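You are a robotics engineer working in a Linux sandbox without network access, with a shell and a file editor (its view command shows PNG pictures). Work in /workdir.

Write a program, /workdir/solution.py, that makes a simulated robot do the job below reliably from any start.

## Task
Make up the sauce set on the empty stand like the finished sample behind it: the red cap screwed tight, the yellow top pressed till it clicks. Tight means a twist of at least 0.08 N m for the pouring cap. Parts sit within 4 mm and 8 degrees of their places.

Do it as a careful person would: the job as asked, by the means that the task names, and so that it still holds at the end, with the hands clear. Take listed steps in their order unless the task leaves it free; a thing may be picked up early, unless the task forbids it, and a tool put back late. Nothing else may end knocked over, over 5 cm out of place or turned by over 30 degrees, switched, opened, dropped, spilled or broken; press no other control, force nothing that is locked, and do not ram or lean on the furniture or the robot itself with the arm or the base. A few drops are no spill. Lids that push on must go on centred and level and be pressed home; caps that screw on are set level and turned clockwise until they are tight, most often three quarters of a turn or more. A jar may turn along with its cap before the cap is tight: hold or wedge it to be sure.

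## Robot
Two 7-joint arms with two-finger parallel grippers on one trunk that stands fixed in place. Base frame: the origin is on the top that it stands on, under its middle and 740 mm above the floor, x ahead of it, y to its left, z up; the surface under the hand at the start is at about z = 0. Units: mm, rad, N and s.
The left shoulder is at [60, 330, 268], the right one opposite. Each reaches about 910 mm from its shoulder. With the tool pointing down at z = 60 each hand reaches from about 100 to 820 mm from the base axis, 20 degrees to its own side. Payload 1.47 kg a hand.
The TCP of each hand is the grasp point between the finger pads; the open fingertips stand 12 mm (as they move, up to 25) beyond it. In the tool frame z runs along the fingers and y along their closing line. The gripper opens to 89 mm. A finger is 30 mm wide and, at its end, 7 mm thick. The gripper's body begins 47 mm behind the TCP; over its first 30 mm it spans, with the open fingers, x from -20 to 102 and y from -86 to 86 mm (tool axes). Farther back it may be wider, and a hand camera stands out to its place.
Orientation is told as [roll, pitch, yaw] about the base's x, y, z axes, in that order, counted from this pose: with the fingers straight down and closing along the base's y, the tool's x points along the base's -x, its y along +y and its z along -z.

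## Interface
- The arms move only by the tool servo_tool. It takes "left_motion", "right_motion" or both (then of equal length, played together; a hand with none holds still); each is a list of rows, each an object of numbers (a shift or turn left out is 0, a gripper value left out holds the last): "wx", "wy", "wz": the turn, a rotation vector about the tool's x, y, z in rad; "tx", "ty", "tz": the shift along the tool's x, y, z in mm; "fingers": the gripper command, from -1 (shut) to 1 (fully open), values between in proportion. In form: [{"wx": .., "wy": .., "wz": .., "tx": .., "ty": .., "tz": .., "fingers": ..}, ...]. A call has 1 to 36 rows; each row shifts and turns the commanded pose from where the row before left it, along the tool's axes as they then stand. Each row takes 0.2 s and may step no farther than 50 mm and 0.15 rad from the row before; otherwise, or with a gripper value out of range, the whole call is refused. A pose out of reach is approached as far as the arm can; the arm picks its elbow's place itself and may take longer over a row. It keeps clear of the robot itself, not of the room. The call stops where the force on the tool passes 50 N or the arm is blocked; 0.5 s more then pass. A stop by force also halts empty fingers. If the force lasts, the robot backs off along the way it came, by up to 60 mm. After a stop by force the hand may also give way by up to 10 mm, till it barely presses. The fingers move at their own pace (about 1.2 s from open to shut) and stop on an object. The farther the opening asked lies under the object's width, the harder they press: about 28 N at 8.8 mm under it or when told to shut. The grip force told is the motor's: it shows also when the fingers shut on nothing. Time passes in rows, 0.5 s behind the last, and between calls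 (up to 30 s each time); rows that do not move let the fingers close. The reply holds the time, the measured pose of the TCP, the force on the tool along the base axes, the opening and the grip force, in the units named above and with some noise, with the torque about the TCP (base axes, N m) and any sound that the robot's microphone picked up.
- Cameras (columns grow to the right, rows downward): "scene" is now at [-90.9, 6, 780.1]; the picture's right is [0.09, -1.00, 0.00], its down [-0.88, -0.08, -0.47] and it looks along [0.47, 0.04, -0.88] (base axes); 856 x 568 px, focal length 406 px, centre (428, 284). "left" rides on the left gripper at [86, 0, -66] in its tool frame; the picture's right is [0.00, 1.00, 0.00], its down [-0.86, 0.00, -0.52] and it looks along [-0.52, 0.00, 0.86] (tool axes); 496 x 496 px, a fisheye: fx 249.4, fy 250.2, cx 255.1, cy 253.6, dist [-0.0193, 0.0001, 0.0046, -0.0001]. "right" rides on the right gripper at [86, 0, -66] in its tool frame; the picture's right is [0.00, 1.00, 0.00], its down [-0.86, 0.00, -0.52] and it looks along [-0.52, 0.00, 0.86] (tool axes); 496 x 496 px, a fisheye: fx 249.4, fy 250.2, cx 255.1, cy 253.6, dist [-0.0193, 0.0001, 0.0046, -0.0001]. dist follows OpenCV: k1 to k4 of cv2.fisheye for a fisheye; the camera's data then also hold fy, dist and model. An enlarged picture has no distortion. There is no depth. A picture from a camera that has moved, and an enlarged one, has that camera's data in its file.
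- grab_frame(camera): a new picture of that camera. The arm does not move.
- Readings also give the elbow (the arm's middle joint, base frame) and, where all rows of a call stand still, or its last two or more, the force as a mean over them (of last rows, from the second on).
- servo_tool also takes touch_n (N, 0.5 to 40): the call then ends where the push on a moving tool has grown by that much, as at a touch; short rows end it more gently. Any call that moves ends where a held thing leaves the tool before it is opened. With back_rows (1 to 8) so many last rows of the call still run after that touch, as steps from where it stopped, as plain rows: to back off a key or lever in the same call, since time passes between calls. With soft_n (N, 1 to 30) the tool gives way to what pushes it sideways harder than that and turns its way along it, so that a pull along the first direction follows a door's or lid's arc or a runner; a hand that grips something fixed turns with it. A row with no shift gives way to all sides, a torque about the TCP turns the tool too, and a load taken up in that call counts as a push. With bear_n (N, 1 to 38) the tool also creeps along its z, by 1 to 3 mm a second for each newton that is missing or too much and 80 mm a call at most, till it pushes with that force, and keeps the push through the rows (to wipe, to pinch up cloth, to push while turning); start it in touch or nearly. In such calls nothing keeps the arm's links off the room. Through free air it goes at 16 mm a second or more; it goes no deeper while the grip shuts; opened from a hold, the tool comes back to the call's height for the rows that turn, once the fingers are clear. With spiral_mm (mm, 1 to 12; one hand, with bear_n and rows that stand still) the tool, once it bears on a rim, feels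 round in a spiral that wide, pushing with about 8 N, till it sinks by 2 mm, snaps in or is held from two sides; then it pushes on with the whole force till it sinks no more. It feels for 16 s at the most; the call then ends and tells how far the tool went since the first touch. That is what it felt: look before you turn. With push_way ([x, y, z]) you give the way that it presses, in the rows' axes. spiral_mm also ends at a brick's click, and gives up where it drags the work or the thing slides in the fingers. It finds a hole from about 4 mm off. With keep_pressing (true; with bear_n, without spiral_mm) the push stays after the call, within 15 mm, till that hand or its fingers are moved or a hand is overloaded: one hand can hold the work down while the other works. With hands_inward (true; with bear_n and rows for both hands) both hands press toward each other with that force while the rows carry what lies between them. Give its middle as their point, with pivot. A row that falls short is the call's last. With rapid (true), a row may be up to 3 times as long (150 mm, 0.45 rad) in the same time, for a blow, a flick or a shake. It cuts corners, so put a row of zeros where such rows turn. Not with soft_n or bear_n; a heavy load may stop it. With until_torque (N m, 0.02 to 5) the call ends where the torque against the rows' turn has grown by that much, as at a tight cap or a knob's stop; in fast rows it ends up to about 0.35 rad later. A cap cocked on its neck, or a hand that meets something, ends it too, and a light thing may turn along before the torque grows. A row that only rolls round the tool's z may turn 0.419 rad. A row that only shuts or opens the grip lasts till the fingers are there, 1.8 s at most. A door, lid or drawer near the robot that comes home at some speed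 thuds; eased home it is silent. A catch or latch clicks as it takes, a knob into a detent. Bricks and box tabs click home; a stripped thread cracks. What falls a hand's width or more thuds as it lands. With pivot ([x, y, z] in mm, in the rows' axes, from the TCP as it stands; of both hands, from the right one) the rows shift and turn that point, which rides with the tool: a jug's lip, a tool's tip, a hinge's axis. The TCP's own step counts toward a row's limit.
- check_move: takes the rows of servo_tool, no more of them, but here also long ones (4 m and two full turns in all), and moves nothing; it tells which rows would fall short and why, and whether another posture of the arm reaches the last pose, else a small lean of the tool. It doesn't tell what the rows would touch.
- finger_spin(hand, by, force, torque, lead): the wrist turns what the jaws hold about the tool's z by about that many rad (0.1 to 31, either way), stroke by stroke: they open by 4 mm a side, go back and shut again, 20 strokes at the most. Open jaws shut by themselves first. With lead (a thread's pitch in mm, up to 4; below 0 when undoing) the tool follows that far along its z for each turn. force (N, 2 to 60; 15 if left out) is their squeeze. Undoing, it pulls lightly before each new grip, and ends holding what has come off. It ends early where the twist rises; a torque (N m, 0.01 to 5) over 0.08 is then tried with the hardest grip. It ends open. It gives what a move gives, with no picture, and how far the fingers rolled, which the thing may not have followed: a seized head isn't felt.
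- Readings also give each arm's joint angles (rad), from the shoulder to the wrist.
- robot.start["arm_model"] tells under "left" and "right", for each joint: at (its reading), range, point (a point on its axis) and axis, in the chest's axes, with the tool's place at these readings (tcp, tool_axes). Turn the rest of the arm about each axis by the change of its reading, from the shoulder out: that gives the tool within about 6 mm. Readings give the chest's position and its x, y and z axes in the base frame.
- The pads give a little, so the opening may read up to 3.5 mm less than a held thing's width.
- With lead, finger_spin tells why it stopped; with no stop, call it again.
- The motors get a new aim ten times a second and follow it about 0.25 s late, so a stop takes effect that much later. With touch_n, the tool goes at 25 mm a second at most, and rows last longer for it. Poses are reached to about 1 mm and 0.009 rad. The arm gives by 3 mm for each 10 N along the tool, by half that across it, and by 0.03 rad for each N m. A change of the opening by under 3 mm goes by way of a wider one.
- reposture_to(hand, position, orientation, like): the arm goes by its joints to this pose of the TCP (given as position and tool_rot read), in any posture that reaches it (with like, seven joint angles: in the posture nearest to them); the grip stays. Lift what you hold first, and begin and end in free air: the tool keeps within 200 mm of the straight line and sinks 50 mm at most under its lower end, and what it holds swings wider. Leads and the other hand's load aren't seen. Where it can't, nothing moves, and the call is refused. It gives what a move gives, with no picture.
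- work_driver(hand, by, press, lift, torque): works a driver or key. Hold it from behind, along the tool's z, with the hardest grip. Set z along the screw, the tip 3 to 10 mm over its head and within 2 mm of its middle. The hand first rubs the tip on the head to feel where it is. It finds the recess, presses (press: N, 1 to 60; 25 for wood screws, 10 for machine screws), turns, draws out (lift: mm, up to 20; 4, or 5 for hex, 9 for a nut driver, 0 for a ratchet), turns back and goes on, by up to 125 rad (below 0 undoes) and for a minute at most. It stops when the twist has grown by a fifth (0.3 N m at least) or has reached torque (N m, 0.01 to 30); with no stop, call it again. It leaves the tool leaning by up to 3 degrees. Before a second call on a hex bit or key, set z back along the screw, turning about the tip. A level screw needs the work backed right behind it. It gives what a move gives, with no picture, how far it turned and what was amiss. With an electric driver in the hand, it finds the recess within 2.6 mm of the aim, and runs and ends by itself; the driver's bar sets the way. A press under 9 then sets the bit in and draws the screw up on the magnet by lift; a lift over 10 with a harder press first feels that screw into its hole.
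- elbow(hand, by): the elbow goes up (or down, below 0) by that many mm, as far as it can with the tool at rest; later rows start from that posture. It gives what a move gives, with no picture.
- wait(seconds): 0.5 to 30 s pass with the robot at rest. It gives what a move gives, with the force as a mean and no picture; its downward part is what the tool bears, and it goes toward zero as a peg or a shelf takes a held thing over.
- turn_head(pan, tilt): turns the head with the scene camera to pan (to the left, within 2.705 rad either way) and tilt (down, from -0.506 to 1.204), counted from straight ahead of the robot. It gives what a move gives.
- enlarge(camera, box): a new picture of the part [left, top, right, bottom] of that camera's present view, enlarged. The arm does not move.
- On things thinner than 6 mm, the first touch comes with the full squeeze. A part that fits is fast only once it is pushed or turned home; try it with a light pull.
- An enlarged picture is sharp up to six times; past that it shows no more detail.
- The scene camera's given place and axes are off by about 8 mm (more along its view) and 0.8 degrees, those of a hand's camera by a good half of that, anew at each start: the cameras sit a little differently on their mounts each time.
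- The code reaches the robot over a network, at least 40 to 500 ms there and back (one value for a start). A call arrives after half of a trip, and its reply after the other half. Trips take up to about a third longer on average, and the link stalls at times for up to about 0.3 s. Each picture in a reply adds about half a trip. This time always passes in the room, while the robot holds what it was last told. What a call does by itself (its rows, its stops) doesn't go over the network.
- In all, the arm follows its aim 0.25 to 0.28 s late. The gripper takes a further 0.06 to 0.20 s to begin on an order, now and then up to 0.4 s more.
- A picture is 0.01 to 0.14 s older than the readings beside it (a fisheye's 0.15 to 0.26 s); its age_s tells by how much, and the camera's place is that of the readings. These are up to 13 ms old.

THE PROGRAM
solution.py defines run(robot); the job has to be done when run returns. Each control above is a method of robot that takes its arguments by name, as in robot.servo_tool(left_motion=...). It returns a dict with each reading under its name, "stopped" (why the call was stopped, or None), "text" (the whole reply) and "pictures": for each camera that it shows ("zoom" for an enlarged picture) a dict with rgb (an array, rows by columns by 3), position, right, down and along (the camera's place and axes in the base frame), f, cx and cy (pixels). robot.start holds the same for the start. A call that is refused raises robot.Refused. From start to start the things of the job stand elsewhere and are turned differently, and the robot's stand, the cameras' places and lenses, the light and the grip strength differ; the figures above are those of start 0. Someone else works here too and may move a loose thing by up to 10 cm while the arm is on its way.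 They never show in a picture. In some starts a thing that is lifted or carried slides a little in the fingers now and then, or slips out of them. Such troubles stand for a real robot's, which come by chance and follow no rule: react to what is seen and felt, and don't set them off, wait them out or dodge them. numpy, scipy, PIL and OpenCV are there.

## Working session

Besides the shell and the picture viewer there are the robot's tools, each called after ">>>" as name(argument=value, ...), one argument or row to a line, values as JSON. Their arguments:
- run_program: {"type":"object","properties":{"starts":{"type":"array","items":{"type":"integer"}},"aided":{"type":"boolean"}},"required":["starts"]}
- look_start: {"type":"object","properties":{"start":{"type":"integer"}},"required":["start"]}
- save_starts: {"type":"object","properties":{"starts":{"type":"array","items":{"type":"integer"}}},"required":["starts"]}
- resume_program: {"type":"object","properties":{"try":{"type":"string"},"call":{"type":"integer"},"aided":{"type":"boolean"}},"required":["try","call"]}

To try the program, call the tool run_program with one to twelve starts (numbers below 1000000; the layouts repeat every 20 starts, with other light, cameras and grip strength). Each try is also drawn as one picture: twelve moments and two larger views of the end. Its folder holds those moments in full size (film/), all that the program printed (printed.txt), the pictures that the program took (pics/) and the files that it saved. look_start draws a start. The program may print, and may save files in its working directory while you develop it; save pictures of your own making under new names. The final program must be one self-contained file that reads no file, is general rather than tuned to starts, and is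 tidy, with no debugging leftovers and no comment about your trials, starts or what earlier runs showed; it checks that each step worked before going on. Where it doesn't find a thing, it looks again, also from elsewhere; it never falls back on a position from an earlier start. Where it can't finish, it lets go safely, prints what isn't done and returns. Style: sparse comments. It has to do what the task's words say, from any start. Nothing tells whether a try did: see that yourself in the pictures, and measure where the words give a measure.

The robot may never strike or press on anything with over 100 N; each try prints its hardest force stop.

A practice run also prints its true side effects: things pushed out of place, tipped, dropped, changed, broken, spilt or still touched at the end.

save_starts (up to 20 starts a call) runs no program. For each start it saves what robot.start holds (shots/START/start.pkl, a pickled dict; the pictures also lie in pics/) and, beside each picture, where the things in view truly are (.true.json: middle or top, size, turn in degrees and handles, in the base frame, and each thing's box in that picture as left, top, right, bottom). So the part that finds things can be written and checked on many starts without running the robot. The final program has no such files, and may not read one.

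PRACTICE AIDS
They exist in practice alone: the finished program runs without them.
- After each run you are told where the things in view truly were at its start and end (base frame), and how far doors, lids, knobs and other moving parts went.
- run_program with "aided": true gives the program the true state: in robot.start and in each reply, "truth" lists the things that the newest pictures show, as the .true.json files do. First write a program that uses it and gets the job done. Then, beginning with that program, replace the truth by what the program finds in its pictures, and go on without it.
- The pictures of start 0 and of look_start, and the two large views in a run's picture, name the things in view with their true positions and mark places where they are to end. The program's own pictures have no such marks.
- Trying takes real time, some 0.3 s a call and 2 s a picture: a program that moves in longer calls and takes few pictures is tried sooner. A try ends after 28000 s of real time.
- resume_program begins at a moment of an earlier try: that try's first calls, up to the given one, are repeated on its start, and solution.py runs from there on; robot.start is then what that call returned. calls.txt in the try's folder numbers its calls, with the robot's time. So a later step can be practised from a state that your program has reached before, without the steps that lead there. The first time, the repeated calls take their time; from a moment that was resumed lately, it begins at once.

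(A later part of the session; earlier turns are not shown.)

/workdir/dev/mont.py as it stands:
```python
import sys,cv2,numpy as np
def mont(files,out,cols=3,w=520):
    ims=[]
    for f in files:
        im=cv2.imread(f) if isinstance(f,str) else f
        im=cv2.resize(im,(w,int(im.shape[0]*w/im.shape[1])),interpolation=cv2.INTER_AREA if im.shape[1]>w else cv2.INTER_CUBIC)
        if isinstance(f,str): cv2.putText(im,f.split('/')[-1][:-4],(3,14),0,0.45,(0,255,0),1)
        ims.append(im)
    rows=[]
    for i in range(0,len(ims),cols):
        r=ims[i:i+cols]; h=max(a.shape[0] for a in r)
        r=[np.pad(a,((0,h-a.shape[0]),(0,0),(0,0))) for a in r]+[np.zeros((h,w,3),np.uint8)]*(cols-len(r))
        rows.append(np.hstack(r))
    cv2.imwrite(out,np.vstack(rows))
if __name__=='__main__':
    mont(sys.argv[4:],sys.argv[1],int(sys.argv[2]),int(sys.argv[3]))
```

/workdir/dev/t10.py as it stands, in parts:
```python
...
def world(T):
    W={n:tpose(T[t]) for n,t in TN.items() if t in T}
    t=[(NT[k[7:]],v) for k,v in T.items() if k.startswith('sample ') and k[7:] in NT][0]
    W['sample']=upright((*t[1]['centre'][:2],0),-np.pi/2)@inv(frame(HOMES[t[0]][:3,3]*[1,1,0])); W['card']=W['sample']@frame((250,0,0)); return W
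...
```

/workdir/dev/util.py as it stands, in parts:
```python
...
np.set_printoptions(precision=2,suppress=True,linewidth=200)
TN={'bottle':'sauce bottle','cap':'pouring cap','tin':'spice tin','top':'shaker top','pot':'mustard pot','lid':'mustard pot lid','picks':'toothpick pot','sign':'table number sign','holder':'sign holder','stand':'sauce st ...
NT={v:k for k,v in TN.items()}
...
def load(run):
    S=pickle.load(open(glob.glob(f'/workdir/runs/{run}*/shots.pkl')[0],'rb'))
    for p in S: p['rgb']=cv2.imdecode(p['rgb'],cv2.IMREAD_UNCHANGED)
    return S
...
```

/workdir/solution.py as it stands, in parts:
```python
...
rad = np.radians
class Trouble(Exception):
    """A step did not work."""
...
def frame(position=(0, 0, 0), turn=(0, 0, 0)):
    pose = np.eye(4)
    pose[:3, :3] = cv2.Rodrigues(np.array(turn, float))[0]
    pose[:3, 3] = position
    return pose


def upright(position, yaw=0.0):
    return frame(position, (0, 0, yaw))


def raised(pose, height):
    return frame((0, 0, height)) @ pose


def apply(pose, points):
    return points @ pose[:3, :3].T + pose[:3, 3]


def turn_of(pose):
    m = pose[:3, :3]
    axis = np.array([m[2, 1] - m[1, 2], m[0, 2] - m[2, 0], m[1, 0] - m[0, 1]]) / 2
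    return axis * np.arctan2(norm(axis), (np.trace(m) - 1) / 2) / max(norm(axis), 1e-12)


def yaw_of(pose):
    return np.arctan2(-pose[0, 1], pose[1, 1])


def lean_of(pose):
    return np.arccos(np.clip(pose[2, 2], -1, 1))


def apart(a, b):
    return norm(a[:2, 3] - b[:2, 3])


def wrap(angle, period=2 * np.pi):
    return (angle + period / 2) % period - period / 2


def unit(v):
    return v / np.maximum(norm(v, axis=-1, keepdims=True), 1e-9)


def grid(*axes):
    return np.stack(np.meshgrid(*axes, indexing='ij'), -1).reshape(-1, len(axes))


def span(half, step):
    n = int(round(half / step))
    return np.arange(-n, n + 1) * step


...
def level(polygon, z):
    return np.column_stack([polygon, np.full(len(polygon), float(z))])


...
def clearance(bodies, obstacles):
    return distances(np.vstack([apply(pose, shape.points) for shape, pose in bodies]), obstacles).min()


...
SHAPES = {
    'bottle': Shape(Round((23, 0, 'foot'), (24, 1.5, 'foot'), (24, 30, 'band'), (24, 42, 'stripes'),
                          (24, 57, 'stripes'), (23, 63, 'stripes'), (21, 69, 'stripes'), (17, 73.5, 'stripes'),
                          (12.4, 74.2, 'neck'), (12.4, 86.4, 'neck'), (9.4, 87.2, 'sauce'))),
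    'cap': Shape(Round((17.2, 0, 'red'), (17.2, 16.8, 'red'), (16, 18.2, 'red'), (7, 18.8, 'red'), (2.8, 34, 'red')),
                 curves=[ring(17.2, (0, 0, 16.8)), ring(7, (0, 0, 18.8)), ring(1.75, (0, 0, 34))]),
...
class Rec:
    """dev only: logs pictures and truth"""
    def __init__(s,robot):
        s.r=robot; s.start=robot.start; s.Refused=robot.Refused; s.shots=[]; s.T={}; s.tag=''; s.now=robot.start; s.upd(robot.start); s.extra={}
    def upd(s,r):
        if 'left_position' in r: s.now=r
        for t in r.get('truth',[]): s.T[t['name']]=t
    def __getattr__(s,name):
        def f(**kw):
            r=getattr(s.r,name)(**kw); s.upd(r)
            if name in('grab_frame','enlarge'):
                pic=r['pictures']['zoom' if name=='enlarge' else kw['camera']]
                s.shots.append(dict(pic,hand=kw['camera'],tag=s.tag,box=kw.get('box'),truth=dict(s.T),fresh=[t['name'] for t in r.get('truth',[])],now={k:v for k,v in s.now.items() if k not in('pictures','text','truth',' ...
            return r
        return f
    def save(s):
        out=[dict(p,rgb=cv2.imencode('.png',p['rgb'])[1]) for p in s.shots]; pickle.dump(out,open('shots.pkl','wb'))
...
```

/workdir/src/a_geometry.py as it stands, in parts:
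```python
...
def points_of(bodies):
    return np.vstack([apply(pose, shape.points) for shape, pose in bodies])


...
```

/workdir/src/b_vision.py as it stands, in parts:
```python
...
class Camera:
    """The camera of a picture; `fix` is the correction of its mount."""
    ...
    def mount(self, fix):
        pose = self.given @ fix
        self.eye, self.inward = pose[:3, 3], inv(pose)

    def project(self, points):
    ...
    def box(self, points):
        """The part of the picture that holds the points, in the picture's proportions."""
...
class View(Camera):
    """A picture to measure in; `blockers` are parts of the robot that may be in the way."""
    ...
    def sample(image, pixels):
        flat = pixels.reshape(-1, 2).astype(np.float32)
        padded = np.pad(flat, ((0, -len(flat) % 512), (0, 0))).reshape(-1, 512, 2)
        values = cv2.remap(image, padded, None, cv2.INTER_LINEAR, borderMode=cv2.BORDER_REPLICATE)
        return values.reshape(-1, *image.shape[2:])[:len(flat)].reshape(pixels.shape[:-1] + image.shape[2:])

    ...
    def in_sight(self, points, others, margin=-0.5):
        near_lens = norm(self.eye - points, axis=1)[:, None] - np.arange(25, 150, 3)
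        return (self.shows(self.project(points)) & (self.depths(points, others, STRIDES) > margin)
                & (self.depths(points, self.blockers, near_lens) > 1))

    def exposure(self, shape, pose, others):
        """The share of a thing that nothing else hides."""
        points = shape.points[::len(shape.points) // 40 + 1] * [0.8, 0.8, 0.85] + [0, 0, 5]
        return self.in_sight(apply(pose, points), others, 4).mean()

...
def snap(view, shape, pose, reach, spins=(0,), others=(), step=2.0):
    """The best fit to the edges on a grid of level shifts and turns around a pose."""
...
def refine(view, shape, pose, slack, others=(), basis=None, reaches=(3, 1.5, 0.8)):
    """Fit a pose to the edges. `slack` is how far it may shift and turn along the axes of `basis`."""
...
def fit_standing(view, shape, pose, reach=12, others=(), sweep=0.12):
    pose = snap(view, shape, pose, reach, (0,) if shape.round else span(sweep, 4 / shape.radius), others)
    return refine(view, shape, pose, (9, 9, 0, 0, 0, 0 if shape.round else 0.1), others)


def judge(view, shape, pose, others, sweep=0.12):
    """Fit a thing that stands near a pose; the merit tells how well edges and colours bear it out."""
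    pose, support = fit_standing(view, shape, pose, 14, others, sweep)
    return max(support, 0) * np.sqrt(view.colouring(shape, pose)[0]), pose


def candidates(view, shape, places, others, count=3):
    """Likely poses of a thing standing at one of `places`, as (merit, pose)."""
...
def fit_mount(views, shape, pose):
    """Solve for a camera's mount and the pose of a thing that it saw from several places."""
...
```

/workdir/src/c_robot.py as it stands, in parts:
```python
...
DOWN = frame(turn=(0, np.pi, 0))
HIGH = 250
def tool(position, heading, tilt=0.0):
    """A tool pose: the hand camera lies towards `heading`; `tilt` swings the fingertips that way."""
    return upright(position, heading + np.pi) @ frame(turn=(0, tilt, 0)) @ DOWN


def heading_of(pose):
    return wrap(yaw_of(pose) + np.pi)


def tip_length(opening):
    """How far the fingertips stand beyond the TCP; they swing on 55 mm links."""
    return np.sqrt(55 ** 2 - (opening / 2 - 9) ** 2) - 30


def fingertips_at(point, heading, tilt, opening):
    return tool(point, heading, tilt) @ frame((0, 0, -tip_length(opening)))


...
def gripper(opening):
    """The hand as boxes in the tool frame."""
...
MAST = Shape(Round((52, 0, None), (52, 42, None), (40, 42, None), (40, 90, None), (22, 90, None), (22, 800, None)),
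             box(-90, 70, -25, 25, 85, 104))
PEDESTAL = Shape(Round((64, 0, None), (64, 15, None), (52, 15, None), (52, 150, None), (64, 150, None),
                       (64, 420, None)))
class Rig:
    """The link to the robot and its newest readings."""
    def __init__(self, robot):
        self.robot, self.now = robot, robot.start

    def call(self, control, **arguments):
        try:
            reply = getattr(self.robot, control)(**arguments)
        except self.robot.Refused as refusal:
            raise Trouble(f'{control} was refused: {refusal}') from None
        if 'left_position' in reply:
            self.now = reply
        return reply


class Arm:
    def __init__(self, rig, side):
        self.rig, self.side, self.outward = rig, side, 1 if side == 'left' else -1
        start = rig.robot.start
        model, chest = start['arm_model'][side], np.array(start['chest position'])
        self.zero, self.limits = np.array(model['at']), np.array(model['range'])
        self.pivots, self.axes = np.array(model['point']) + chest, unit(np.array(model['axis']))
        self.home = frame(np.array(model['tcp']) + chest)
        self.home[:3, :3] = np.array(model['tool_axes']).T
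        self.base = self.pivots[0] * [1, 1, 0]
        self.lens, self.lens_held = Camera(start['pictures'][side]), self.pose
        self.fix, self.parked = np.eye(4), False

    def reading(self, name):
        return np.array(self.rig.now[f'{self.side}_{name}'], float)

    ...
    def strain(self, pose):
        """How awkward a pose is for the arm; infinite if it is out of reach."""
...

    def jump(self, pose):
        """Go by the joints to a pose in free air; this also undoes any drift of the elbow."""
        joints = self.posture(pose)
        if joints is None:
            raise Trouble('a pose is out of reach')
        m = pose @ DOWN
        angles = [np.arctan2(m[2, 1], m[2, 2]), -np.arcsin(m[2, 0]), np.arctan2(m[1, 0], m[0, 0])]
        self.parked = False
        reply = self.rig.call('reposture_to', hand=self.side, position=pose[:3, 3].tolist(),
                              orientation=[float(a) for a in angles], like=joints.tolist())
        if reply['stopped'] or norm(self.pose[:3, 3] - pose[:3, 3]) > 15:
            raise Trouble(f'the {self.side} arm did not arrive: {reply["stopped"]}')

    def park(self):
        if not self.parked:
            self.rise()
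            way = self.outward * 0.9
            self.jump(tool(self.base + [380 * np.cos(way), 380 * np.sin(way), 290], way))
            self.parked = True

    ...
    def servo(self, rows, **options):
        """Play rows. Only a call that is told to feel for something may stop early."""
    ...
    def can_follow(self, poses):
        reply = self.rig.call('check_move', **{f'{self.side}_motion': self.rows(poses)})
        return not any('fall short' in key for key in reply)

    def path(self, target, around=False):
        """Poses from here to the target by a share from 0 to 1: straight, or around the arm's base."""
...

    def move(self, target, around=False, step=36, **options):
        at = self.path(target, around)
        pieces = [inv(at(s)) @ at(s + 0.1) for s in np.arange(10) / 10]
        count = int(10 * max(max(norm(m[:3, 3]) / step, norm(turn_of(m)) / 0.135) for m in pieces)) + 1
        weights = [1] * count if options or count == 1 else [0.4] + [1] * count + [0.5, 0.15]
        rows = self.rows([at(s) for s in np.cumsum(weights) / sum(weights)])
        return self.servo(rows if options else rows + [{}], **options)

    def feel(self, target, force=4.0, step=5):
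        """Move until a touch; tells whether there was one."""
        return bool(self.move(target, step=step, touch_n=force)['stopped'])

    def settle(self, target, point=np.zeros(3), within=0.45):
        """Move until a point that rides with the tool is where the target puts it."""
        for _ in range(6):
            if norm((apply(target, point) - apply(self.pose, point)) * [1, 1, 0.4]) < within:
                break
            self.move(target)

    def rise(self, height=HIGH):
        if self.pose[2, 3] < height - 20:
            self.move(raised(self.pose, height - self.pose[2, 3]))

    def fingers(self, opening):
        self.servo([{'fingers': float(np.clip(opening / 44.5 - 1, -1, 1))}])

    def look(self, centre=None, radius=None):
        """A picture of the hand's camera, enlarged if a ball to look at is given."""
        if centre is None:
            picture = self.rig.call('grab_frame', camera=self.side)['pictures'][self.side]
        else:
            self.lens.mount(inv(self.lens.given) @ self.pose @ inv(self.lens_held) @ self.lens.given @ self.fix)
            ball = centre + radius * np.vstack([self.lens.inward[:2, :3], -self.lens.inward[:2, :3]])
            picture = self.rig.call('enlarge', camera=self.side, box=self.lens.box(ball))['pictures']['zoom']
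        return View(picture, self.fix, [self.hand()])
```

```bash
cd /workdir && cat >> src/b_vision.py <<'E'


# The ink of the two lines on the tin's label by their height, every three degrees; the back is the same.
LABEL = {41.6: '037766731985554035335307977772694447910', 30.4: '000277677408833441881675456429877750000'}


def face_label(view, pose, others):
    """The tin's pose, turned to where its label is, or None if that can't be read."""
    eye = apply(inv(pose), view.eye)
    angles, turns = np.arctan2(eye[1], eye[0]) + rad(span(56, 1)), rad(span(89, 1))
    around = 18.1 * np.column_stack([np.cos(angles), np.sin(angles)])
    seen, expected = [], []
    for z, ink in LABEL.items():
        clear = view.in_sight(apply(pose, level(around, z - 3)), others)
        rgb = view.sample(view.rgb, view.project(apply(pose, np.array([level(around[clear], z + d)
                                                                       for d in span(4, 0.5)])))) + 10
        seen.append(np.log(rgb[..., 0] / rgb[..., 1]).mean(0))
        expected.append(np.interp(wrap(angles[clear] - turns[:, None], np.pi), rad(span(57, 3)), list(map(int, ink))))
    seen, expected = np.concatenate(seen), np.hstack(expected)
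    if len(seen) < 100:
        return None
    match = unit(expected - expected.mean(1, keepdims=True)) @ unit(seen - seen.mean())
    return pose @ upright((0, 0, 0), turns[match.argmax()]) if match.max() > 0.55 else None
E
cat > src/d_table.py <<'E'


# ---------------------------------------------------------------- what is on the table

# The merit that a find must have; tall things come first, since they hide low ones.
TRUST = {'stand': 0.45, 'sample': 0.4, 'holder': 0.3, 'bottle': 0.36, 'tin': 0.45, 'pot': 0.45, 'picks': 0.42,
         'lid': 0.5, 'cap': 0.48, 'top': 0.5}
UNDER = {'lid': 'pot', 'cap': 'bottle', 'top': 'tin'}


class Table:
    """Where the things are. A rider keeps its place on the thing that carries it."""

    def __init__(self, arms):
        self.poses, self.in_hand = {}, None
        self.riders = {'sign': ('holder', frame((0, 0, 8))), 'card': ('sample', frame((250, 0, 0)))}
        self.fixtures = [(MAST, np.eye(4))] + [(PEDESTAL, frame(arm.base)) for arm in arms]

    def pose(self, name):
        if name not in self.riders:
            return self.poses.get(name)
        carrier, offset = self.riders[name]
        return self.poses[carrier] @ offset if carrier in self.poses else None

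    def put(self, name, pose, carrier=None):
        self.forget(name)
        if carrier:
            self.riders[name] = carrier, inv(self.poses[carrier]) @ pose
        else:
            self.poses[name] = pose

    def forget(self, name):
        self.poses.pop(name, None)
        self.riders.pop(name, None)

    def load(self, carrier):
        return [name for name, (other, _) in self.riders.items() if other == carrier]

    def bodies(self, *without):
        return self.fixtures + [(SHAPES[name], self.pose(name)) for name in SHAPES
                                if name not in without and self.pose(name) is not None]

    def home(self, name):
        if name in UNDER and UNDER[name] in self.load('stand'):
            return self.pose(UNDER[name]) @ inv(HOMES[UNDER[name]]) @ HOMES[name]
        return self.poses['stand'] @ HOMES[name]

    def loose(self):
        return [name for name in TRUST if name not in self.riders and name != self.in_hand
                and (name != 'holder' or self.load(name))]

    def missing(self):
        return [name for name in self.loose() if name not in self.poses]

    def review(self, view, names=None, farthest=540):
        """Bring the loose things up to date with a wide picture."""
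        for name in names or self.loose():
            shape, known = SHAPES['signpost' if name == 'holder' else name], self.poses.get(name)
            others, found = self.bodies(name, *self.load(name)), []
            if known is not None:
                if view.exposure(shape, known, others) < 0.8 or norm(known[:3, 3] - view.eye) > farthest:
                    continue
                found = [judge(view, shape, known, self.bodies(name) if name == 'stand' else others)]
            if not found or found[0][0] < TRUST[name]:
                step = 5 if shape.round else 10
                places = level(grid(np.arange(30, 640, step), span(520, step)), 0)
                found += candidates(view, shape, places[norm(places - view.eye, axis=1) < farthest], others)
            merit, pose = max(found, key=first, default=(0, None))
            if merit > TRUST[name]:
                self.poses[name] = pose
            elif known is not None and found[0][0] < 0.6 * TRUST[name]:
                self.forget(name)
E
cat > src/e_job.py <<'E'


# ---------------------------------------------------------------- the job

NAMES = {'tin': 'spice tin', 'bottle': 'sauce bottle', 'pot': 'mustard pot', 'picks': 'toothpick pot',
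         'lid': 'mustard lid', 'cap': 'red cap', 'top': 'yellow top', 'sign': 'table sign'}
# Height of the fingertips above the part's foot, and its width there.
GRIPS = {'tin': (28, 36), 'bottle': (32, 48), 'pot': (26, 40), 'picks': (26, 28), 'lid': (14, 14), 'cap': (3, 34),
         'top': (2, 37), 'sign': (82, 6)}
# Heights above its home at which a part's foot meets the rim, and at which it comes to rest.
SEATS = {'lid': (7, 0), 'cap': (13, 6), 'top': (9, 2)}
STEPS = 'tin', 'bottle', 'pot', 'picks', 'lid', 'cap', 'screw', 'top', 'click', 'sign'
NEEDS = {**UNDER, 'screw': 'cap', 'click': 'top'}
HEADINGS = np.arange(24) * rad(15)
SPARE, CARRY, PITCH = 18, 150, 3.0


def grasp_of(name, pose, heading, tilt):
    """The tool pose that holds a standing part."""
    height, width = GRIPS[name]
    pad = apply(pose, np.array([0, 0, height + 10 + 15 * abs(np.sin(tilt))]))
    return tool(pad, heading, tilt) @ frame((0, 0, 10 - tip_length(width)))


def at_height(pose, z):
    return raised(pose, z - pose[2, 3])


def middle(name, pose):
    return apply(pose, np.array([0, 0, SHAPES[name].height / 2]))


def misturn(name, pose, home):
    """How far a part is turned from its home, where that can be seen."""
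    return wrap(yaw_of(pose) - yaw_of(home), np.pi) if name in ('tin', 'sign') else 0.0


class Job:
    def __init__(self, robot):
        self.rig = Rig(robot)
        self.arms = [Arm(self.rig, side) for side in ('left', 'right')]
        self.table = Table(self.arms)
        self.finished, self.spurned = set(), []
        self.held = self.source = None

    # -- looking

    def go_over(self, arm, pose, opening=89):
        """Bring one hand high over a pose, the other out of its way, and look around."""
        for other in self.arms:
            if other is not arm:
                other.park()
        arm.rise()
        arm.jump(at_height(pose, HIGH), opening)
        if arm.calibrated:
            self.table.review(arm.look())

    def look_from_head(self):
        for arm in self.arms:
            arm.park()
        for pan, tilt in ((0, 1.1), (0.25, 0.95), (-0.25, 1.2)):
            self.rig.call('turn_head', pan=pan, tilt=tilt)
            self.rig.call('wait', seconds=0.5)
            camera = Camera(self.rig.call('grab_frame', camera='scene')['pictures']['scene'])
            area = camera.box(grid([100, 660], [-300, 300], [0, 120]))
            view = View(self.rig.call('enlarge', camera='scene', box=area)['pictures']['zoom'])
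            self.table.review(view, ('stand', 'sample'), np.inf)
            if 'stand' in self.table.poses:
                return
        raise Trouble('the empty stand is not to be seen')

    def calibrate(self, arm):
        """Find how the hand's camera really sits, from several views of the stand."""
        stand = self.table.poses['stand']
        bearing, close, wide = arm.bearing(stand), [], []
        for offset, turn in (((0, 0, HIGH), 0), ((10, 50, 175), 1.9), ((-20, -50, 175), 0.2), ((30, 0, 215), -1.9)):
            pose = tool(stand[:3, 3] + offset, bearing + turn)
            arm.move(pose, around=True) if close else self.go_over(arm, pose)
            wide.append(arm.look())
            close.append(arm.look(middle('stand', stand), 140))
        fix, stand, support = fit_mount(close, SHAPES['stand'], stand)
        if support < 0.55 or norm(fix[:3, 3]) > 25:
            self.table.forget('stand')
            raise Trouble(f'the {arm.side} camera could not be set by the stand')
        arm.fix, arm.calibrated, self.table.poses['stand'] = fix, True, stand
        for view in wide[::-1]:
            view.mount(fix)
            self.table.review(view)

    def search(self):
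        """Look from more and more places until nothing is missing."""
        for x, y, heading in ((300, 330, 0.5), (210, 100, 0.3), (430, 180, -0.6), (230, 200, -2.0), (330, 440, 1.8)):
            for arm in self.arms:
                if self.table.missing():
                    self.go_over(arm, tool((x, y * arm.outward, HIGH), heading * arm.outward))

    def get_ready(self, step):
        for arm in self.arms:
            if not arm.calibrated:
                if 'stand' not in self.table.poses:
                    self.look_from_head()
                self.calibrate(arm)
        missing = set(self.table.missing())
        if missing - self.given_up or missing & {'stand', step, 'holder' if step == 'sign' else step}:
            self.search()
            self.given_up = set(self.table.missing())
        for name in ('stand', step):
            if name in SHAPES and self.table.pose(name) is None:
                raise Trouble(f'the {NAMES.get(name, name)} is not to be seen')

    def measure(self, view, name, slack=(4, 4, 0, 0, 0, 0), extra=()):
        """Fit a thing closely where it is believed to be."""
        shape, pose, others = SHAPES[name], self.table.pose(name), self.table.bodies(name) + list(extra)
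        if name not in self.table.load('stand'):
            pose = snap(view, shape, pose, 8, others=others)
        pose, support = refine(view, shape, pose, slack, others)
        log('measure', name, support, pose[:3, 3] - self.table.pose(name)[:3, 3], turn_of(pose @ inv(self.table.pose(name))))
        if support < 0.4:
            raise Trouble(f'the {NAMES.get(name, name)} is not where it was')
        return pose

    def measure_stand(self, view, extra=()):
        self.table.poses['stand'] = self.measure(view, 'stand', (2, 2, 0, 0, 0, 0.01), extra)

    def look_at(self, arm, name):
        """Take a close look at a part that is to be picked."""
        table, shape = self.table, SHAPES[name]
        view = arm.look(middle(name, table.pose(name)), max(45, 0.7 * shape.height))
        if name in table.load('holder'):
            pose = fit_standing(view, SHAPES['signpost'], table.poses['holder'], 8, table.bodies('holder', name))[0]
            table.poses['holder'] = pose
        pose = self.measure(view, name, (4, 4, 0, 0, 0, 0) if shape.round else (1, 1, 0, 0.02, 0.02, 0.03))
        if name == 'tin':
            faced = face_label(view, pose, table.bodies(name))
            pose = pose if faced is None else faced
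            log('label', faced is not None, np.degrees(yaw_of(pose)))
        table.put(name, pose, table.riders.get(name, (None,))[0])
        return pose

    # -- planning

    def cost(self, arm, pose, opening, obstacles):
        """How awkward and how cramped it is to come down to a pose."""
        cost = arm.strain(pose) + 0.5 * arm.strain(at_height(pose, HIGH))
        if cost == np.inf:
            return cost
        hand = [(gripper(opening), pose)]
        gap = min(clearance(hand, obstacles), clearance([(gripper(opening), raised(pose, 50))], self.table.fixtures))
        if gap < 2 or points_of(hand)[:, 2].min() < 0:
            return np.inf
        return cost + 30 / gap + sum(4 for other, tried in self.spurned if other is arm and apart(pose, tried) < 40
                                     and norm(turn_of(inv(tried) @ pose)) < 0.6)

    def best_drop(self, arm, name, hold):
        """The cheapest tool pose that has a part at its home, as (cost, pose)."""
        home = raised(self.table.home(name), SEATS.get(name, (20, 0))[1])
        drops = [home @ upright((0, 0, 0), turn) @ inv(hold)
                 for turn in ((0, np.pi) if name in ('tin', 'sign') else HEADINGS)]
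        obstacles = self.table.bodies(name, UNDER.get(name))
        return min(((self.cost(arm, drop, GRIPS[name][1] + 12, obstacles), drop) for drop in drops), key=first)

    def best_grasp(self, name):
        pose, obstacles = self.table.pose(name), self.table.bodies(name)
        headings = HEADINGS if SHAPES[name].round else yaw_of(pose) + np.array([0, np.pi])
        best = np.inf, None, None
        for tilt in (0, -0.25, 0.25, -0.5, 0.5):
            for arm in self.arms:
                grasps = [grasp_of(name, pose, heading, tilt) for heading in headings if 6 * abs(tilt) < best[0]]
                costs = [self.cost(arm, grasp, GRIPS[name][1] + SPARE, obstacles) + 6 * abs(tilt) for grasp in grasps]
                for cost, grasp in sorted(zip(costs, grasps), key=first)[:8 if name == 'tin' else 2]:
                    if cost < best[0]:
                        best = min(best, (cost + self.best_drop(arm, name, inv(grasp) @ pose)[0], arm, grasp), key=first)
        log('grasp', name, best[0], best[1] and (best[1].side, np.degrees(heading_of(best[2])), lean_of(best[2] @ DOWN)))
        if best[0] == np.inf:
            raise Trouble(f'there is no room to grip the {NAMES[name]}')
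        return best[1:]

    # -- picking and placing

    def pick(self, name):
        table, (height, width) = self.table, GRIPS[name]
        arm, grasp = self.best_grasp(name)
        planned = table.pose(name)
        hold = inv(grasp) @ planned

        def aim(pose):
            """The planned grasp, moved along with the part."""
            turn = 0 if SHAPES[name].round else wrap(yaw_of(pose) - yaw_of(planned), np.pi)
            pad = np.array([0, 0, height + 10])
            moved = upright(apply(pose, pad), turn) @ frame(-apply(planned, pad)) @ grasp
            if apart(pose, planned) > 25 or self.cost(arm, moved, width + SPARE, table.bodies(name)) == np.inf:
                raise Trouble(f'the {NAMES[name]} or a thing beside it has moved')
            return moved

        self.go_over(arm, grasp, width + SPARE)
        if table.pose(name) is None or 'stand' not in table.poses:
            raise Trouble(f'the {NAMES[name]} or the stand is gone from its place')
        target, above = aim(table.pose(name)), SHAPES[name].height - height + 22
        drop = self.best_drop(arm, name, hold)[1]
        if not arm.can_follow([target, at_height(target, HIGH), *arm.waypoints(at_height(drop, HIGH)), drop]):
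            self.spurned.append((arm, grasp))
            raise Trouble(f'the {arm.side} arm cannot take the {NAMES[name]} that way')
        arm.move(raised(target, max(above, 150 - target[2, 3])))
        table.review(arm.look())
        if table.pose(name) is None:
            raise Trouble(f'the {NAMES[name]} is gone from its place')
        target = aim(self.look_at(arm, name))
        if self.best_drop(arm, name, inv(target) @ table.pose(name))[0] == np.inf:
            raise Trouble(f'the {NAMES[name]} could not be set down from that grip')
        for lift in (above, 0):
            if arm.feel(raised(target, lift), 3):
                self.spurned.append((arm, grasp))
                raise Trouble(f'the hand touched something on its way to the {NAMES[name]}')
            target = aim(self.look_at(arm, name))
            arm.settle(raised(target, lift), within=0.8)
        arm.fingers(width - 12)
        log('gripped', name, arm.opening, arm.reading('grip_force'))
        if abs(arm.opening - width + 1) > 4 or arm.reading('grip_force') < 10:
            arm.fingers(width + SPARE)
            raise Trouble(f'the {NAMES[name]} is not between the fingers')
        self.source = table.pose(name)
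        hold = inv(arm.pose) @ self.source
        hold[1, 3] -= apply(hold, np.array([0, 0, height + 10]))[1]
        self.held, table.in_hand = (arm, name, hold), name
        table.forget(name)
        arm.move(raised(arm.pose, 25), step=12)

    def check_hold(self, view):
        """Measure how the part lies in the fingers."""
        arm, name, hold = self.held
        shape, others = SHAPES[name], self.table.bodies()
        if arm.opening < GRIPS[name][1] - 6 or arm.reading('grip_force') < 5:
            raise Trouble(f'the {NAMES[name]} has slipped out of the fingers')
        pose, support = refine(view, shape, arm.pose @ hold, (1, 0.5, 0, 0, 0, 0), others, arm.pose)
        starts = [arm.pose @ frame((0, 0, z), (0, swing, 0)) @ hold
                  for z, swing in (grid([0, 4, 8], [-0.15, 0, 0.15]) if support < 0.6 else [(0, 0)])]
        slid, better = max((refine(view, shape, start, (4, 0.5, 4, 0.01, 0.1, 0), others, arm.pose)
                            for start in starts), key=itemgetter(1))
        log('hold', name, support, (inv(arm.pose) @ pose)[:3, 3] - hold[:3, 3], better, (inv(arm.pose) @ slid)[:3, 3] - hold[:3, 3], np.degrees(turn_of(inv(arm.pose) @ slid @ inv(hold))))
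        if better > support + 0.06:
            pose, support = slid, better
        if support > 0.35:
            self.held = arm, name, inv(arm.pose) @ pose
        return arm.pose @ self.held[2]

    def carry(self, target):
        arm, name, hold = self.held
        arm.move(raised(arm.pose, max(0, CARRY - (arm.pose @ hold)[2, 3])))
        arm.move(raised(target, CARRY - (target @ hold)[2, 3]), around=True)

    def place(self):
        table, (arm, name, hold) = self.table, self.held
        rim, rest = SEATS.get(name, (20, 0))
        cost, drop = self.best_drop(arm, name, hold)
        if cost == np.inf:
            raise Trouble(f'there is no room to set the {NAMES[name]} down')
        self.carry(drop)
        view = arm.look()
        view.blockers.append((SHAPES[name], arm.pose @ hold))
        table.review(view, ('stand',))
        if 'stand' not in table.poses or apart(table.home(name), drop @ hold) > 15:
            raise Trouble('the stand has moved')
        turn = yaw_of(drop @ hold) - yaw_of(table.home(name))
        self.check_hold(arm.look(middle(name, arm.pose @ hold), max(45, 0.7 * SHAPES[name].height)))

        def seat(lift):
            return raised(table.home(name), lift) @ upright((0, 0, 0), turn) @ inv(self.held[2])

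        arm.move(seat(rim + 14))
        for attempt in range(5):
            view = arm.look(middle(name, raised(table.home(name), rim + 4)), max(70, 0.7 * SHAPES[name].height))
            part = [(SHAPES[name], self.check_hold(view))]
            self.measure_stand(view, part)
            if name in UNDER:
                table.put(UNDER[name], self.measure(view, UNDER[name], (1, 1, 0, 0, 0, 0), part), 'stand')
            nudge = frame(1.2 * bool(attempt > 1) * np.array([np.cos(2.1 * attempt), np.sin(2.1 * attempt), 0]))
            arm.settle(nudge @ seat(rim + 4), self.held[2][:3, 3])
            touched = arm.feel(nudge @ seat(rest - 2.5), 4, step=3)
            short = (arm.pose @ self.held[2])[2, 3] - table.home(name)[2, 3] - rest
            log('down', name, touched, short, arm.reading('contact_force'))
            if short < 2.2:
                break
            arm.move(seat(rim + 14))
        else:
            raise Trouble(f'the {NAMES[name]} does not go in')
        table.put(name, raised(table.home(name), rest) @ upright((0, 0, 0), turn), 'stand')
        self.let_go()
        self.inspect(arm, name)

    def let_go(self):
        arm, name, _ = self.held
        arm.fingers(GRIPS[name][1] + 12)
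        self.held = self.table.in_hand = None
        arm.move(raised(arm.pose, SHAPES[name].height - GRIPS[name][0] + 25), step=20)

    def inspect(self, arm, name):
        """See that a part sits in its place; if it doesn't, it counts as loose again."""
        table = self.table
        view = arm.look(middle(name, table.pose(name)), 80)
        self.measure_stand(view)
        believed = table.pose(name)
        try:
            pose = self.measure(view, name, (2, 2, 1, 0, 0, 0) if SHAPES[name].round else (1, 1, 0, 0.03, 0.03, 0.03))
        except Trouble:
            table.forget(name)
            raise
        if name == 'tin':
            faced = face_label(view, pose, table.bodies(name))
            pose = pose if faced is None else faced
        home = table.home(name)
        log('inspect', name, pose[:3, 3] - home[:3, 3], np.degrees(misturn(name, pose, home)), np.degrees(lean_of(pose)))
        if (apart(pose, home) > 3 or abs(pose[2, 3] - believed[2, 3]) > 3 or lean_of(pose) > rad(7)
                or abs(misturn(name, pose, home)) > rad(5)):
            table.put(name, pose)
            raise Trouble(f'the {NAMES[name]} does not sit right')
        table.put(name, at_height(pose, believed[2, 3]), 'stand')

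    # -- the cap and the top

    def best_hold(self):
        """The hand that holds the bottle and its pose, the other hand and its poses through one stroke."""
        bottle, width = self.table.pose('bottle'), GRIPS['bottle'][1]
        turns, obstacles = np.arange(48) * rad(7.5), self.table.bodies('bottle', 'cap')
        twists = [fingertips_at(bottle[:3, 3] + [0, 0, 82], turn, 0, 34) for turn in turns]
        best = np.inf, None
        for holder, turner in (self.arms, self.arms[::-1]):
            costs = np.array([self.cost(turner, twist, 44, obstacles) for twist in twists])
            for tilt in (-1.05, -0.97):
                holds = [fingertips_at(bottle[:3, 3] + [0, 0, 50], turn, tilt, width) @ frame((0, 0, 5)) for turn in turns]
                gaps = np.array([min(clearance([(gripper(44), raised(twist, z))], [(gripper(width), holds[0])])
                                     for z in (0, 30, 70)) for twist in twists])
                for i in range(0, 48, 2):
                    cost = self.cost(holder, holds[i], width + SPARE, obstacles)
                    room = np.roll(gaps, i)
                    for start, length in grid(np.arange(48), np.arange(5, 16)) if cost < best[0] else ():
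                        stroke = (start - np.arange(length + 1)) % 48
                        if room[stroke].min() > 4:
                            total = cost + costs[stroke].max() + 25 / room[stroke].min() + 50 / length
                            best = min(best, (total, (holder, holds[i], turner, [twists[k] for k in stroke])), key=first)
        if best[1] is None:
            raise Trouble('there is no room to hold the bottle')
        log('hold plan', best[0], best[1][0].side, np.degrees(heading_of(best[1][1])), lean_of(best[1][1] @ DOWN), np.degrees([heading_of(best[1][3][0]), heading_of(best[1][3][-1])]))
        return best[1]

    def screw(self):
        table, width = self.table, GRIPS['bottle'][1]
        holder, hold, turner, stroke = self.best_hold()
        planned = table.pose('bottle')

        def follow(name):
            shift = (table.pose(name) - planned)[:3, 3] * [1, 1, 0] if 'stand' in table.poses else np.inf
            if norm(shift) > 10:
                raise Trouble('the stand has moved')
            return frame(shift)

        self.spurned += [(holder, hold), (turner, stroke[0])]
        self.go_over(holder, hold, width + SPARE)
        if not holder.can_follow([follow('bottle') @ hold]):
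            raise Trouble(f'the {holder.side} arm cannot reach the bottle that way')
        holder.move(raised(follow('bottle') @ hold, 95))
        view = holder.look(middle('bottle', planned), 90)
        self.measure_stand(view)
        table.put('bottle', self.measure(view, 'bottle'), 'stand')
        holder.settle(raised(follow('bottle') @ hold, 80), within=0.8)
        if holder.feel(follow('bottle') @ hold, 3):
            raise Trouble('the hand touched something on its way to the bottle')
        holder.settle(follow('bottle') @ hold)
        holder.fingers(width - 12)
        log('holding', holder.opening, holder.reading('contact_force'))
        if abs(holder.opening - width + 1) > 4:
            raise Trouble('the bottle is not between the fingers')
        turner.jump(at_height(stroke[len(stroke) // 2], HIGH + 30), 44)
        turner.move(raised(follow('bottle') @ stroke[0], 45))
        hands = [holder.hand()]
        table.put('cap', self.measure(turner.look(middle('cap', table.pose('cap')), 45), 'cap', (2, 2, 3, 0, 0, 0), hands), 'stand')
        start = follow('cap') @ stroke[0]
        turner.settle(raised(start, 25))
        if turner.feel(start, 3):
            raise Trouble('the hand touched something on its way to the cap')
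        tight = self.twist(turner, start, (len(stroke) - 1) * rad(7.5))
        turner.move(raised(turner.pose, 45), step=20)
        cap = self.measure(turner.look(middle('cap', table.pose('cap')), 45), 'cap', (2, 2, 3, 0, 0, 0), hands)
        log('cap', tight, cap[:3, 3] - table.home('cap')[:3, 3])
        table.put('cap', cap, 'stand')
        turner.park()
        holder.fingers(width + SPARE)
        holder.rise()
        if not tight or cap[2, 3] - table.home('cap')[2, 3] > 2:
            raise Trouble('the red cap is not tight')

    def twist(self, arm, start, angle):
        """Turn the cap clockwise, stroke by stroke, until it resists; tells whether it did."""
        count = int(angle / 0.1) + 1
        row = {'wz': angle / count, 'tz': PITCH * angle / count / (2 * np.pi)}
        stiff = 0
        for _ in range(int(7 * np.pi / angle)):
            arm.settle(start, within=0.6)
            arm.fingers(GRIPS['cap'][1] - 7)
            stopped = arm.servo([row] * count, until_torque=0.22)['stopped']
            stiff = stiff + 1 if stopped or arm.reading('torque')[2] > 0.1 else 0
            log('stroke', arm.opening, arm.reading('grip_force'), arm.reading('torque'), arm.reading('contact_force'), np.degrees(heading_of(arm.pose)), stopped)
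            arm.fingers(44)
            if stiff == 2:
                return True
            arm.servo([{'wz': -wrap(heading_of(start) - heading_of(arm.pose)) / 5}] * 5)
        return False

    def click(self):
        table = self.table
        top = table.pose('top')
        crown, obstacles = top[:3, 3] + [0, 0, SHAPES['top'].height], table.bodies('top', 'tin')
        cost, arm, press = min(((self.cost(arm, pose, 0, obstacles), arm, pose) for arm in self.arms for pose in
                                (fingertips_at(crown, heading, 0, 0) for heading in HEADINGS)), key=first)
        if cost == np.inf:
            raise Trouble('there is no room to press the yellow top')
        self.spurned.append((arm, press))
        self.go_over(arm, press, 40)
        if 'stand' not in table.poses or apart(top, table.pose('top')) > 10:
            raise Trouble('the stand has moved')
        arm.move(raised(press, 50))
        view = arm.look(crown, 70)
        self.measure_stand(view)
        press = frame((self.measure(view, 'top', (2, 2, 2, 0, 0, 0)) - top)[:3, 3] * [1, 1, 0]) @ press
        arm.fingers(0)
        arm.settle(raised(press, 6))
        for force, depth in ((2, 5), (16, 10), (12, 15)):
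            if 'snap' not in self.rig.sounds:
                arm.feel(raised(press, -depth), force, step=1.5)
                log('press', arm.pose[:3, 3] - press[:3, 3], arm.reading('contact_force'), self.rig.sounds)
        arm.move(raised(press, 50), step=15)
        arm.fingers(40)
        view = arm.look(crown, 70)
        self.measure_stand(view)
        top = self.measure(view, 'top', (2, 2, 2, 0, 0, 0))
        log('top', top[:3, 3] - table.home('top')[:3, 3])
        table.put('top', top, 'stand')
        if 'snap' not in self.rig.sounds and top[2, 3] - table.home('top')[2, 3] > 0.8:
            raise Trouble('the yellow top has not clicked')

    # -- the whole

    def done(self, step):
        return step in self.finished or step in self.table.load('stand')

    def recover(self):
        """After trouble: set down what is held, open the hands and raise them."""
        if self.held:
            arm, name, hold = self.held
            if arm.opening > GRIPS[name][1] - 6 and arm.reading('grip_force') > 5:
                back = self.source @ inv(hold)
                self.carry(back)
                arm.move(raised(back, 40))
                arm.feel(raised(back, -4), 4)
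                self.table.put(name, self.source)
                self.let_go()
            self.held = self.table.in_hand = None
        for arm in sorted(self.arms, key=lambda arm: -arm.pose[2, 3]):
            if arm.reading('grip_force') > 5:
                arm.fingers(min(89, arm.opening + 14))
            arm.rise()

    def work(self):
        self.given_up = set()
        failures = dict.fromkeys(STEPS, 0)
        while True:
            ready = [step for step in STEPS if not self.done(step) and failures[step] < 6
                     and (step not in NEEDS or self.done(NEEDS[step]))]
            if not ready:
                break
            step = min(ready, key=lambda step: failures[step] // 2)
            log('STEP', step, self.rig.now['time'])
            try:
                self.get_ready(step)
                if step in HOMES:
                    self.pick(step)
                    self.place()
                else:
                    getattr(self, step)()
                    self.finished.add(step)
            except Trouble as trouble:
                print(f'{step}: {trouble}')
                failures[step] += 1
                try:
                    self.recover()
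                except Trouble as trouble:
                    print(f'{step}: {trouble}')
                    break
        for arm in self.arms:
            arm.park()
        return [step for step in STEPS if not self.done(step)]


def run(robot):
    left = Job(robot).work()
    print('Not done: ' + ', '.join(left) if left else 'The sauce set is made up.')
E
python3 - <<'E'
s=open('src/c_robot.py').read()
s=s.replace("self.robot, self.now = robot, robot.start\n","self.robot, self.now, self.sounds = robot, robot.start, ''\n")
s=s.replace("            self.now = reply\n","            self.now = reply\n        self.sounds += str(reply.get('heard', ''))\n")
s=s.replace("self.fix, self.parked = np.eye(4), False","self.fix, self.calibrated, self.parked = np.eye(4), False, False")
s=s.replace("    def jump(self, pose):","    def jump(self, pose, opening=89):")
s=s.replace("""            raise Trouble(f'the {self.side} arm did not arrive: {reply["stopped"]}')
""","""            raise Trouble(f'the {self.side} arm did not arrive: {reply["stopped"]}')
        self.fingers(opening)
""")
s=s.replace('''    def move(self, target, around=False''','''    def waypoints(self, target):
        return [self.path(target, around=True)(share) for share in np.arange(1, 7) / 6]

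    def move(self, target, around=False''')
open('src/c_robot.py','w').write(s)
E
cat > dev/rec.py <<'E'


import pickle, time as _time
np.set_printoptions(precision=2, suppress=True, linewidth=250, legacy='1.25')
REC = [None]
def log(*a):
    r = REC[0]
    print('%6.1f #%d' % (r.now['time'], r.n) if r else '', *[round(float(x), 2) if isinstance(x, (float, np.floating)) else x for x in a])
class Rec:
    """dev only: logs pictures and truth"""
    def __init__(s,robot):
        s.r=robot; s.start=robot.start; s.Refused=robot.Refused; s.shots=[]; s.T={}; s.tag=''; s.now=robot.start; s.n=0; s.job=None; s.upd(robot.start); REC[0]=s
    def upd(s,r):
        if 'left_position' in r: s.now=r
        for t in r.get('truth',[]):
            o=s.T.get(t['name'])
            if o and not(s.job and s.job.held and t['name']==TN[s.job.held[1]]) and (norm(np.subtract(o['centre'],t['centre']))>2.5 or abs(o['tilt']-t['tilt'])>2):
                log('   TRUTH',t['name'],o['centre'],'->',t['centre'],'yaw',t['yaw'],'tilt',t['tilt'])
            s.T[t['name']]=t
        if s.job and s.job.held:
            arm,name,hold=s.job.held
            for t in r.get('truth',[]):
                if t['name']==TN[name]:
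                    p=arm.pose@hold; log('   TRUTH held',name,'err',np.array(t['centre'])-middle(name,p),'tilt',t['tilt'],'vs',np.degrees(lean_of(p)),'yaw',t['yaw'],'vs',np.degrees(yaw_of(p)))
    def __getattr__(s,name):
        def f(**kw):
            r=getattr(s.r,name)(**kw); s.n+=1; s.upd(r)
            odd={k:v for k,v in r.items() if k=='heard' or 'reach' in k or 'short' in k or (k=='stopped' and v and 'as was asked' not in v)}
            if odd: log('   REPLY',name,str(odd)[:420])
            if name in('grab_frame','enlarge'):
                pic=r['pictures']['zoom' if name=='enlarge' else kw['camera']]; j=s.job
                s.shots.append(dict(pic,rgb=cv2.imencode('.png',pic['rgb'])[1],hand=kw['camera'],n=s.n,tag=s.tag,box=kw.get('box'),truth=dict(s.T),now={k:v for k,v in s.now.items() if k not in('pictures','text','truth','arm_model')},
                    fix={a.side:a.fix for a in j.arms},poses={n:j.table.pose(n) for n in SHAPES if j.table.pose(n) is not None},held=j.held and j.held[1:]))
            return r
        return f
    def save(s): pickle.dump(s.shots,open('shots.pkl','wb'))
TN={'bottle':'sauce bottle','cap':'pouring cap','tin':'spice tin','top':'shaker top','pot':'mustard pot','lid':'mustard pot lid','picks':'toothpick pot','sign':'table number sign','holder':'sign holder','stand':'sauce stand'}
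_init=Job.__init__
def _new(self,robot): _init(self,robot); robot.job=self
Job.__init__=_new
_run=run
def run(robot):
    robot=Rec(robot)
    try: _run(robot)
    finally:
        robot.save(); log('cpu',_time.process_time())
        if robot.T:
            st=robot.T['sauce stand']; st=upright((*st['centre'][:2],0),rad(st['yaw']))
            for n,h in HOMES.items():
                t=robot.T.get(TN[n])
                if t: log('FINAL',n,np.array(t['centre'])-middle(n,st@h),'turn',np.degrees(misturn(n,upright((0,0,0),rad(t['yaw'])),st@h)),'tilt',t['tilt'])
E
cat > dev/build.sh <<'E'
cd /workdir; cat src/*.py dev/rec.py > solution.py; python3 -c "import solution"
E
sed -i 's#^np.set_printoptions.*#np.set_printoptions(precision=2,suppress=True,linewidth=200,legacy="1.25")\ndef log(*a): print(*a)#' dev/util.py
sh dev/build.sh
cat > dev/t15.py <<'E'
from util import *
from t10 import world,F
class Fake: pass
for run in list(F)[int(sys.argv[1]):int(sys.argv[2])]:
    S=load(run); W=world(S[-1]['truth']); r=Fake(); r.start=pickle.load(open('shots/%d/start.pkl'%(int(run[-2:])%20),'rb')); j=Job(r)
    for n,p in W.items():
        if n not in('sign','card'): j.table.poses[n]=p
    print('=====',run)
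    for st in STEPS:
        t=time.time()
        try:
            if st in HOMES:
                arm,g=j.best_grasp(st); c,d=j.best_drop(arm,st,inv(g)@j.table.pose(st)); print('      at',j.table.pose(st)[:2,3],'drop %.1f %.0f'%(c,np.degrees(heading_of(d))),'t %.1f'%(time.time()-t))
            if st=='screw': j.best_hold(); print('      t %.1f'%(time.time()-t))
        except Trouble as e: print('!!!!!',st,e)
        if st in HOMES: j.table.put(st,j.table.home(st),'stand')
E
export OMP_NUM_THREADS=1 OPENBLAS_NUM_THREADS=1; time python3 dev/t15.py 4 6
```

```text
===== 017_start25
grasp tin 4.410906557255281 ('right', 0.0, 0.0)
      at [206. 297.] drop 3.2 27 t 1.3
grasp bottle 7.532196394667986 ('left', 29.999999999999964, 0.5000000000000003)
      at [  72. -208.] drop 2.7 -58 t 1.8
grasp pot 4.70680696688106 ('left', -90.0, 0.0)
      at [ 343. -283.] drop 4.0 -10 t 3.1
grasp picks 5.332448313972262 ('left', -150.00000000000003, 0.0)
      at [394.  61.] drop 4.4 29 t 2.8
grasp lid 1.7635551142030574 ('left', -90.0, 0.0)
      at [296.  86.] drop 1.0 -8 t 0.9
grasp cap 5.780269556438033 ('right', 14.999999999999982, 0.25000000000000067)
      at [90. 25.] drop 0.9 28 t 1.4
!!!!! screw there is no room to hold the bottle
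grasp top 1.814791830332045 ('left', -105.00000000000003, 1.4901161193847656e-08)
      at [ 321. -202.] drop 1.1 -2 t 1.0
grasp sign 2.636841493713834 ('left', -77.0, 0.0)
      at [290. 209.] drop 1.9 -9 t 0.1
===== 017_start26
grasp tin 6.355531642457491 ('right', -15.000000000000085, 0.2500000000000002)
      at [187. 342.] drop 3.5 -62 t 1.5
grasp bottle 2.8804197151491087 ('left', -150.00000000000003, 0.0)
      at [ 442. -112.] drop 2.1 55 t 1.5
grasp pot 6.904064963714286 ('left', 45.0, 0.2500000000000002)
      at [ 113. -212.] drop 3.8 -68 t 2.0
grasp picks 5.15220970165998 ('right', 149.99999999999997, 0.0)
      at [434.  27.] drop 4.4 113 t 2.6
grasp lid 1.7285917754012101 ('left', 165.00000000000003, 0.0)
      at [ 136. -131.] drop 1.0 -86 t 0.7
grasp cap 2.1775890695712925 ('right', 165.00000000000003, 0.0)
      at [307. 209.] drop 0.9 81 t 0.9
!!!!! screw there is no room to hold the bottle
grasp top 1.8149403832036892 ('right', 59.999999999999986, 0.0)
      at [ 399. -404.] drop 1.1 80 t 1.6
grasp sign 2.6368305414473334 ('left', -114.00000000000003, 0.0)
      at [394. 194.] drop 1.9 -93 t 0.1
real	0m26.583s
user	0m26.223s
sys	0m0.062s
```

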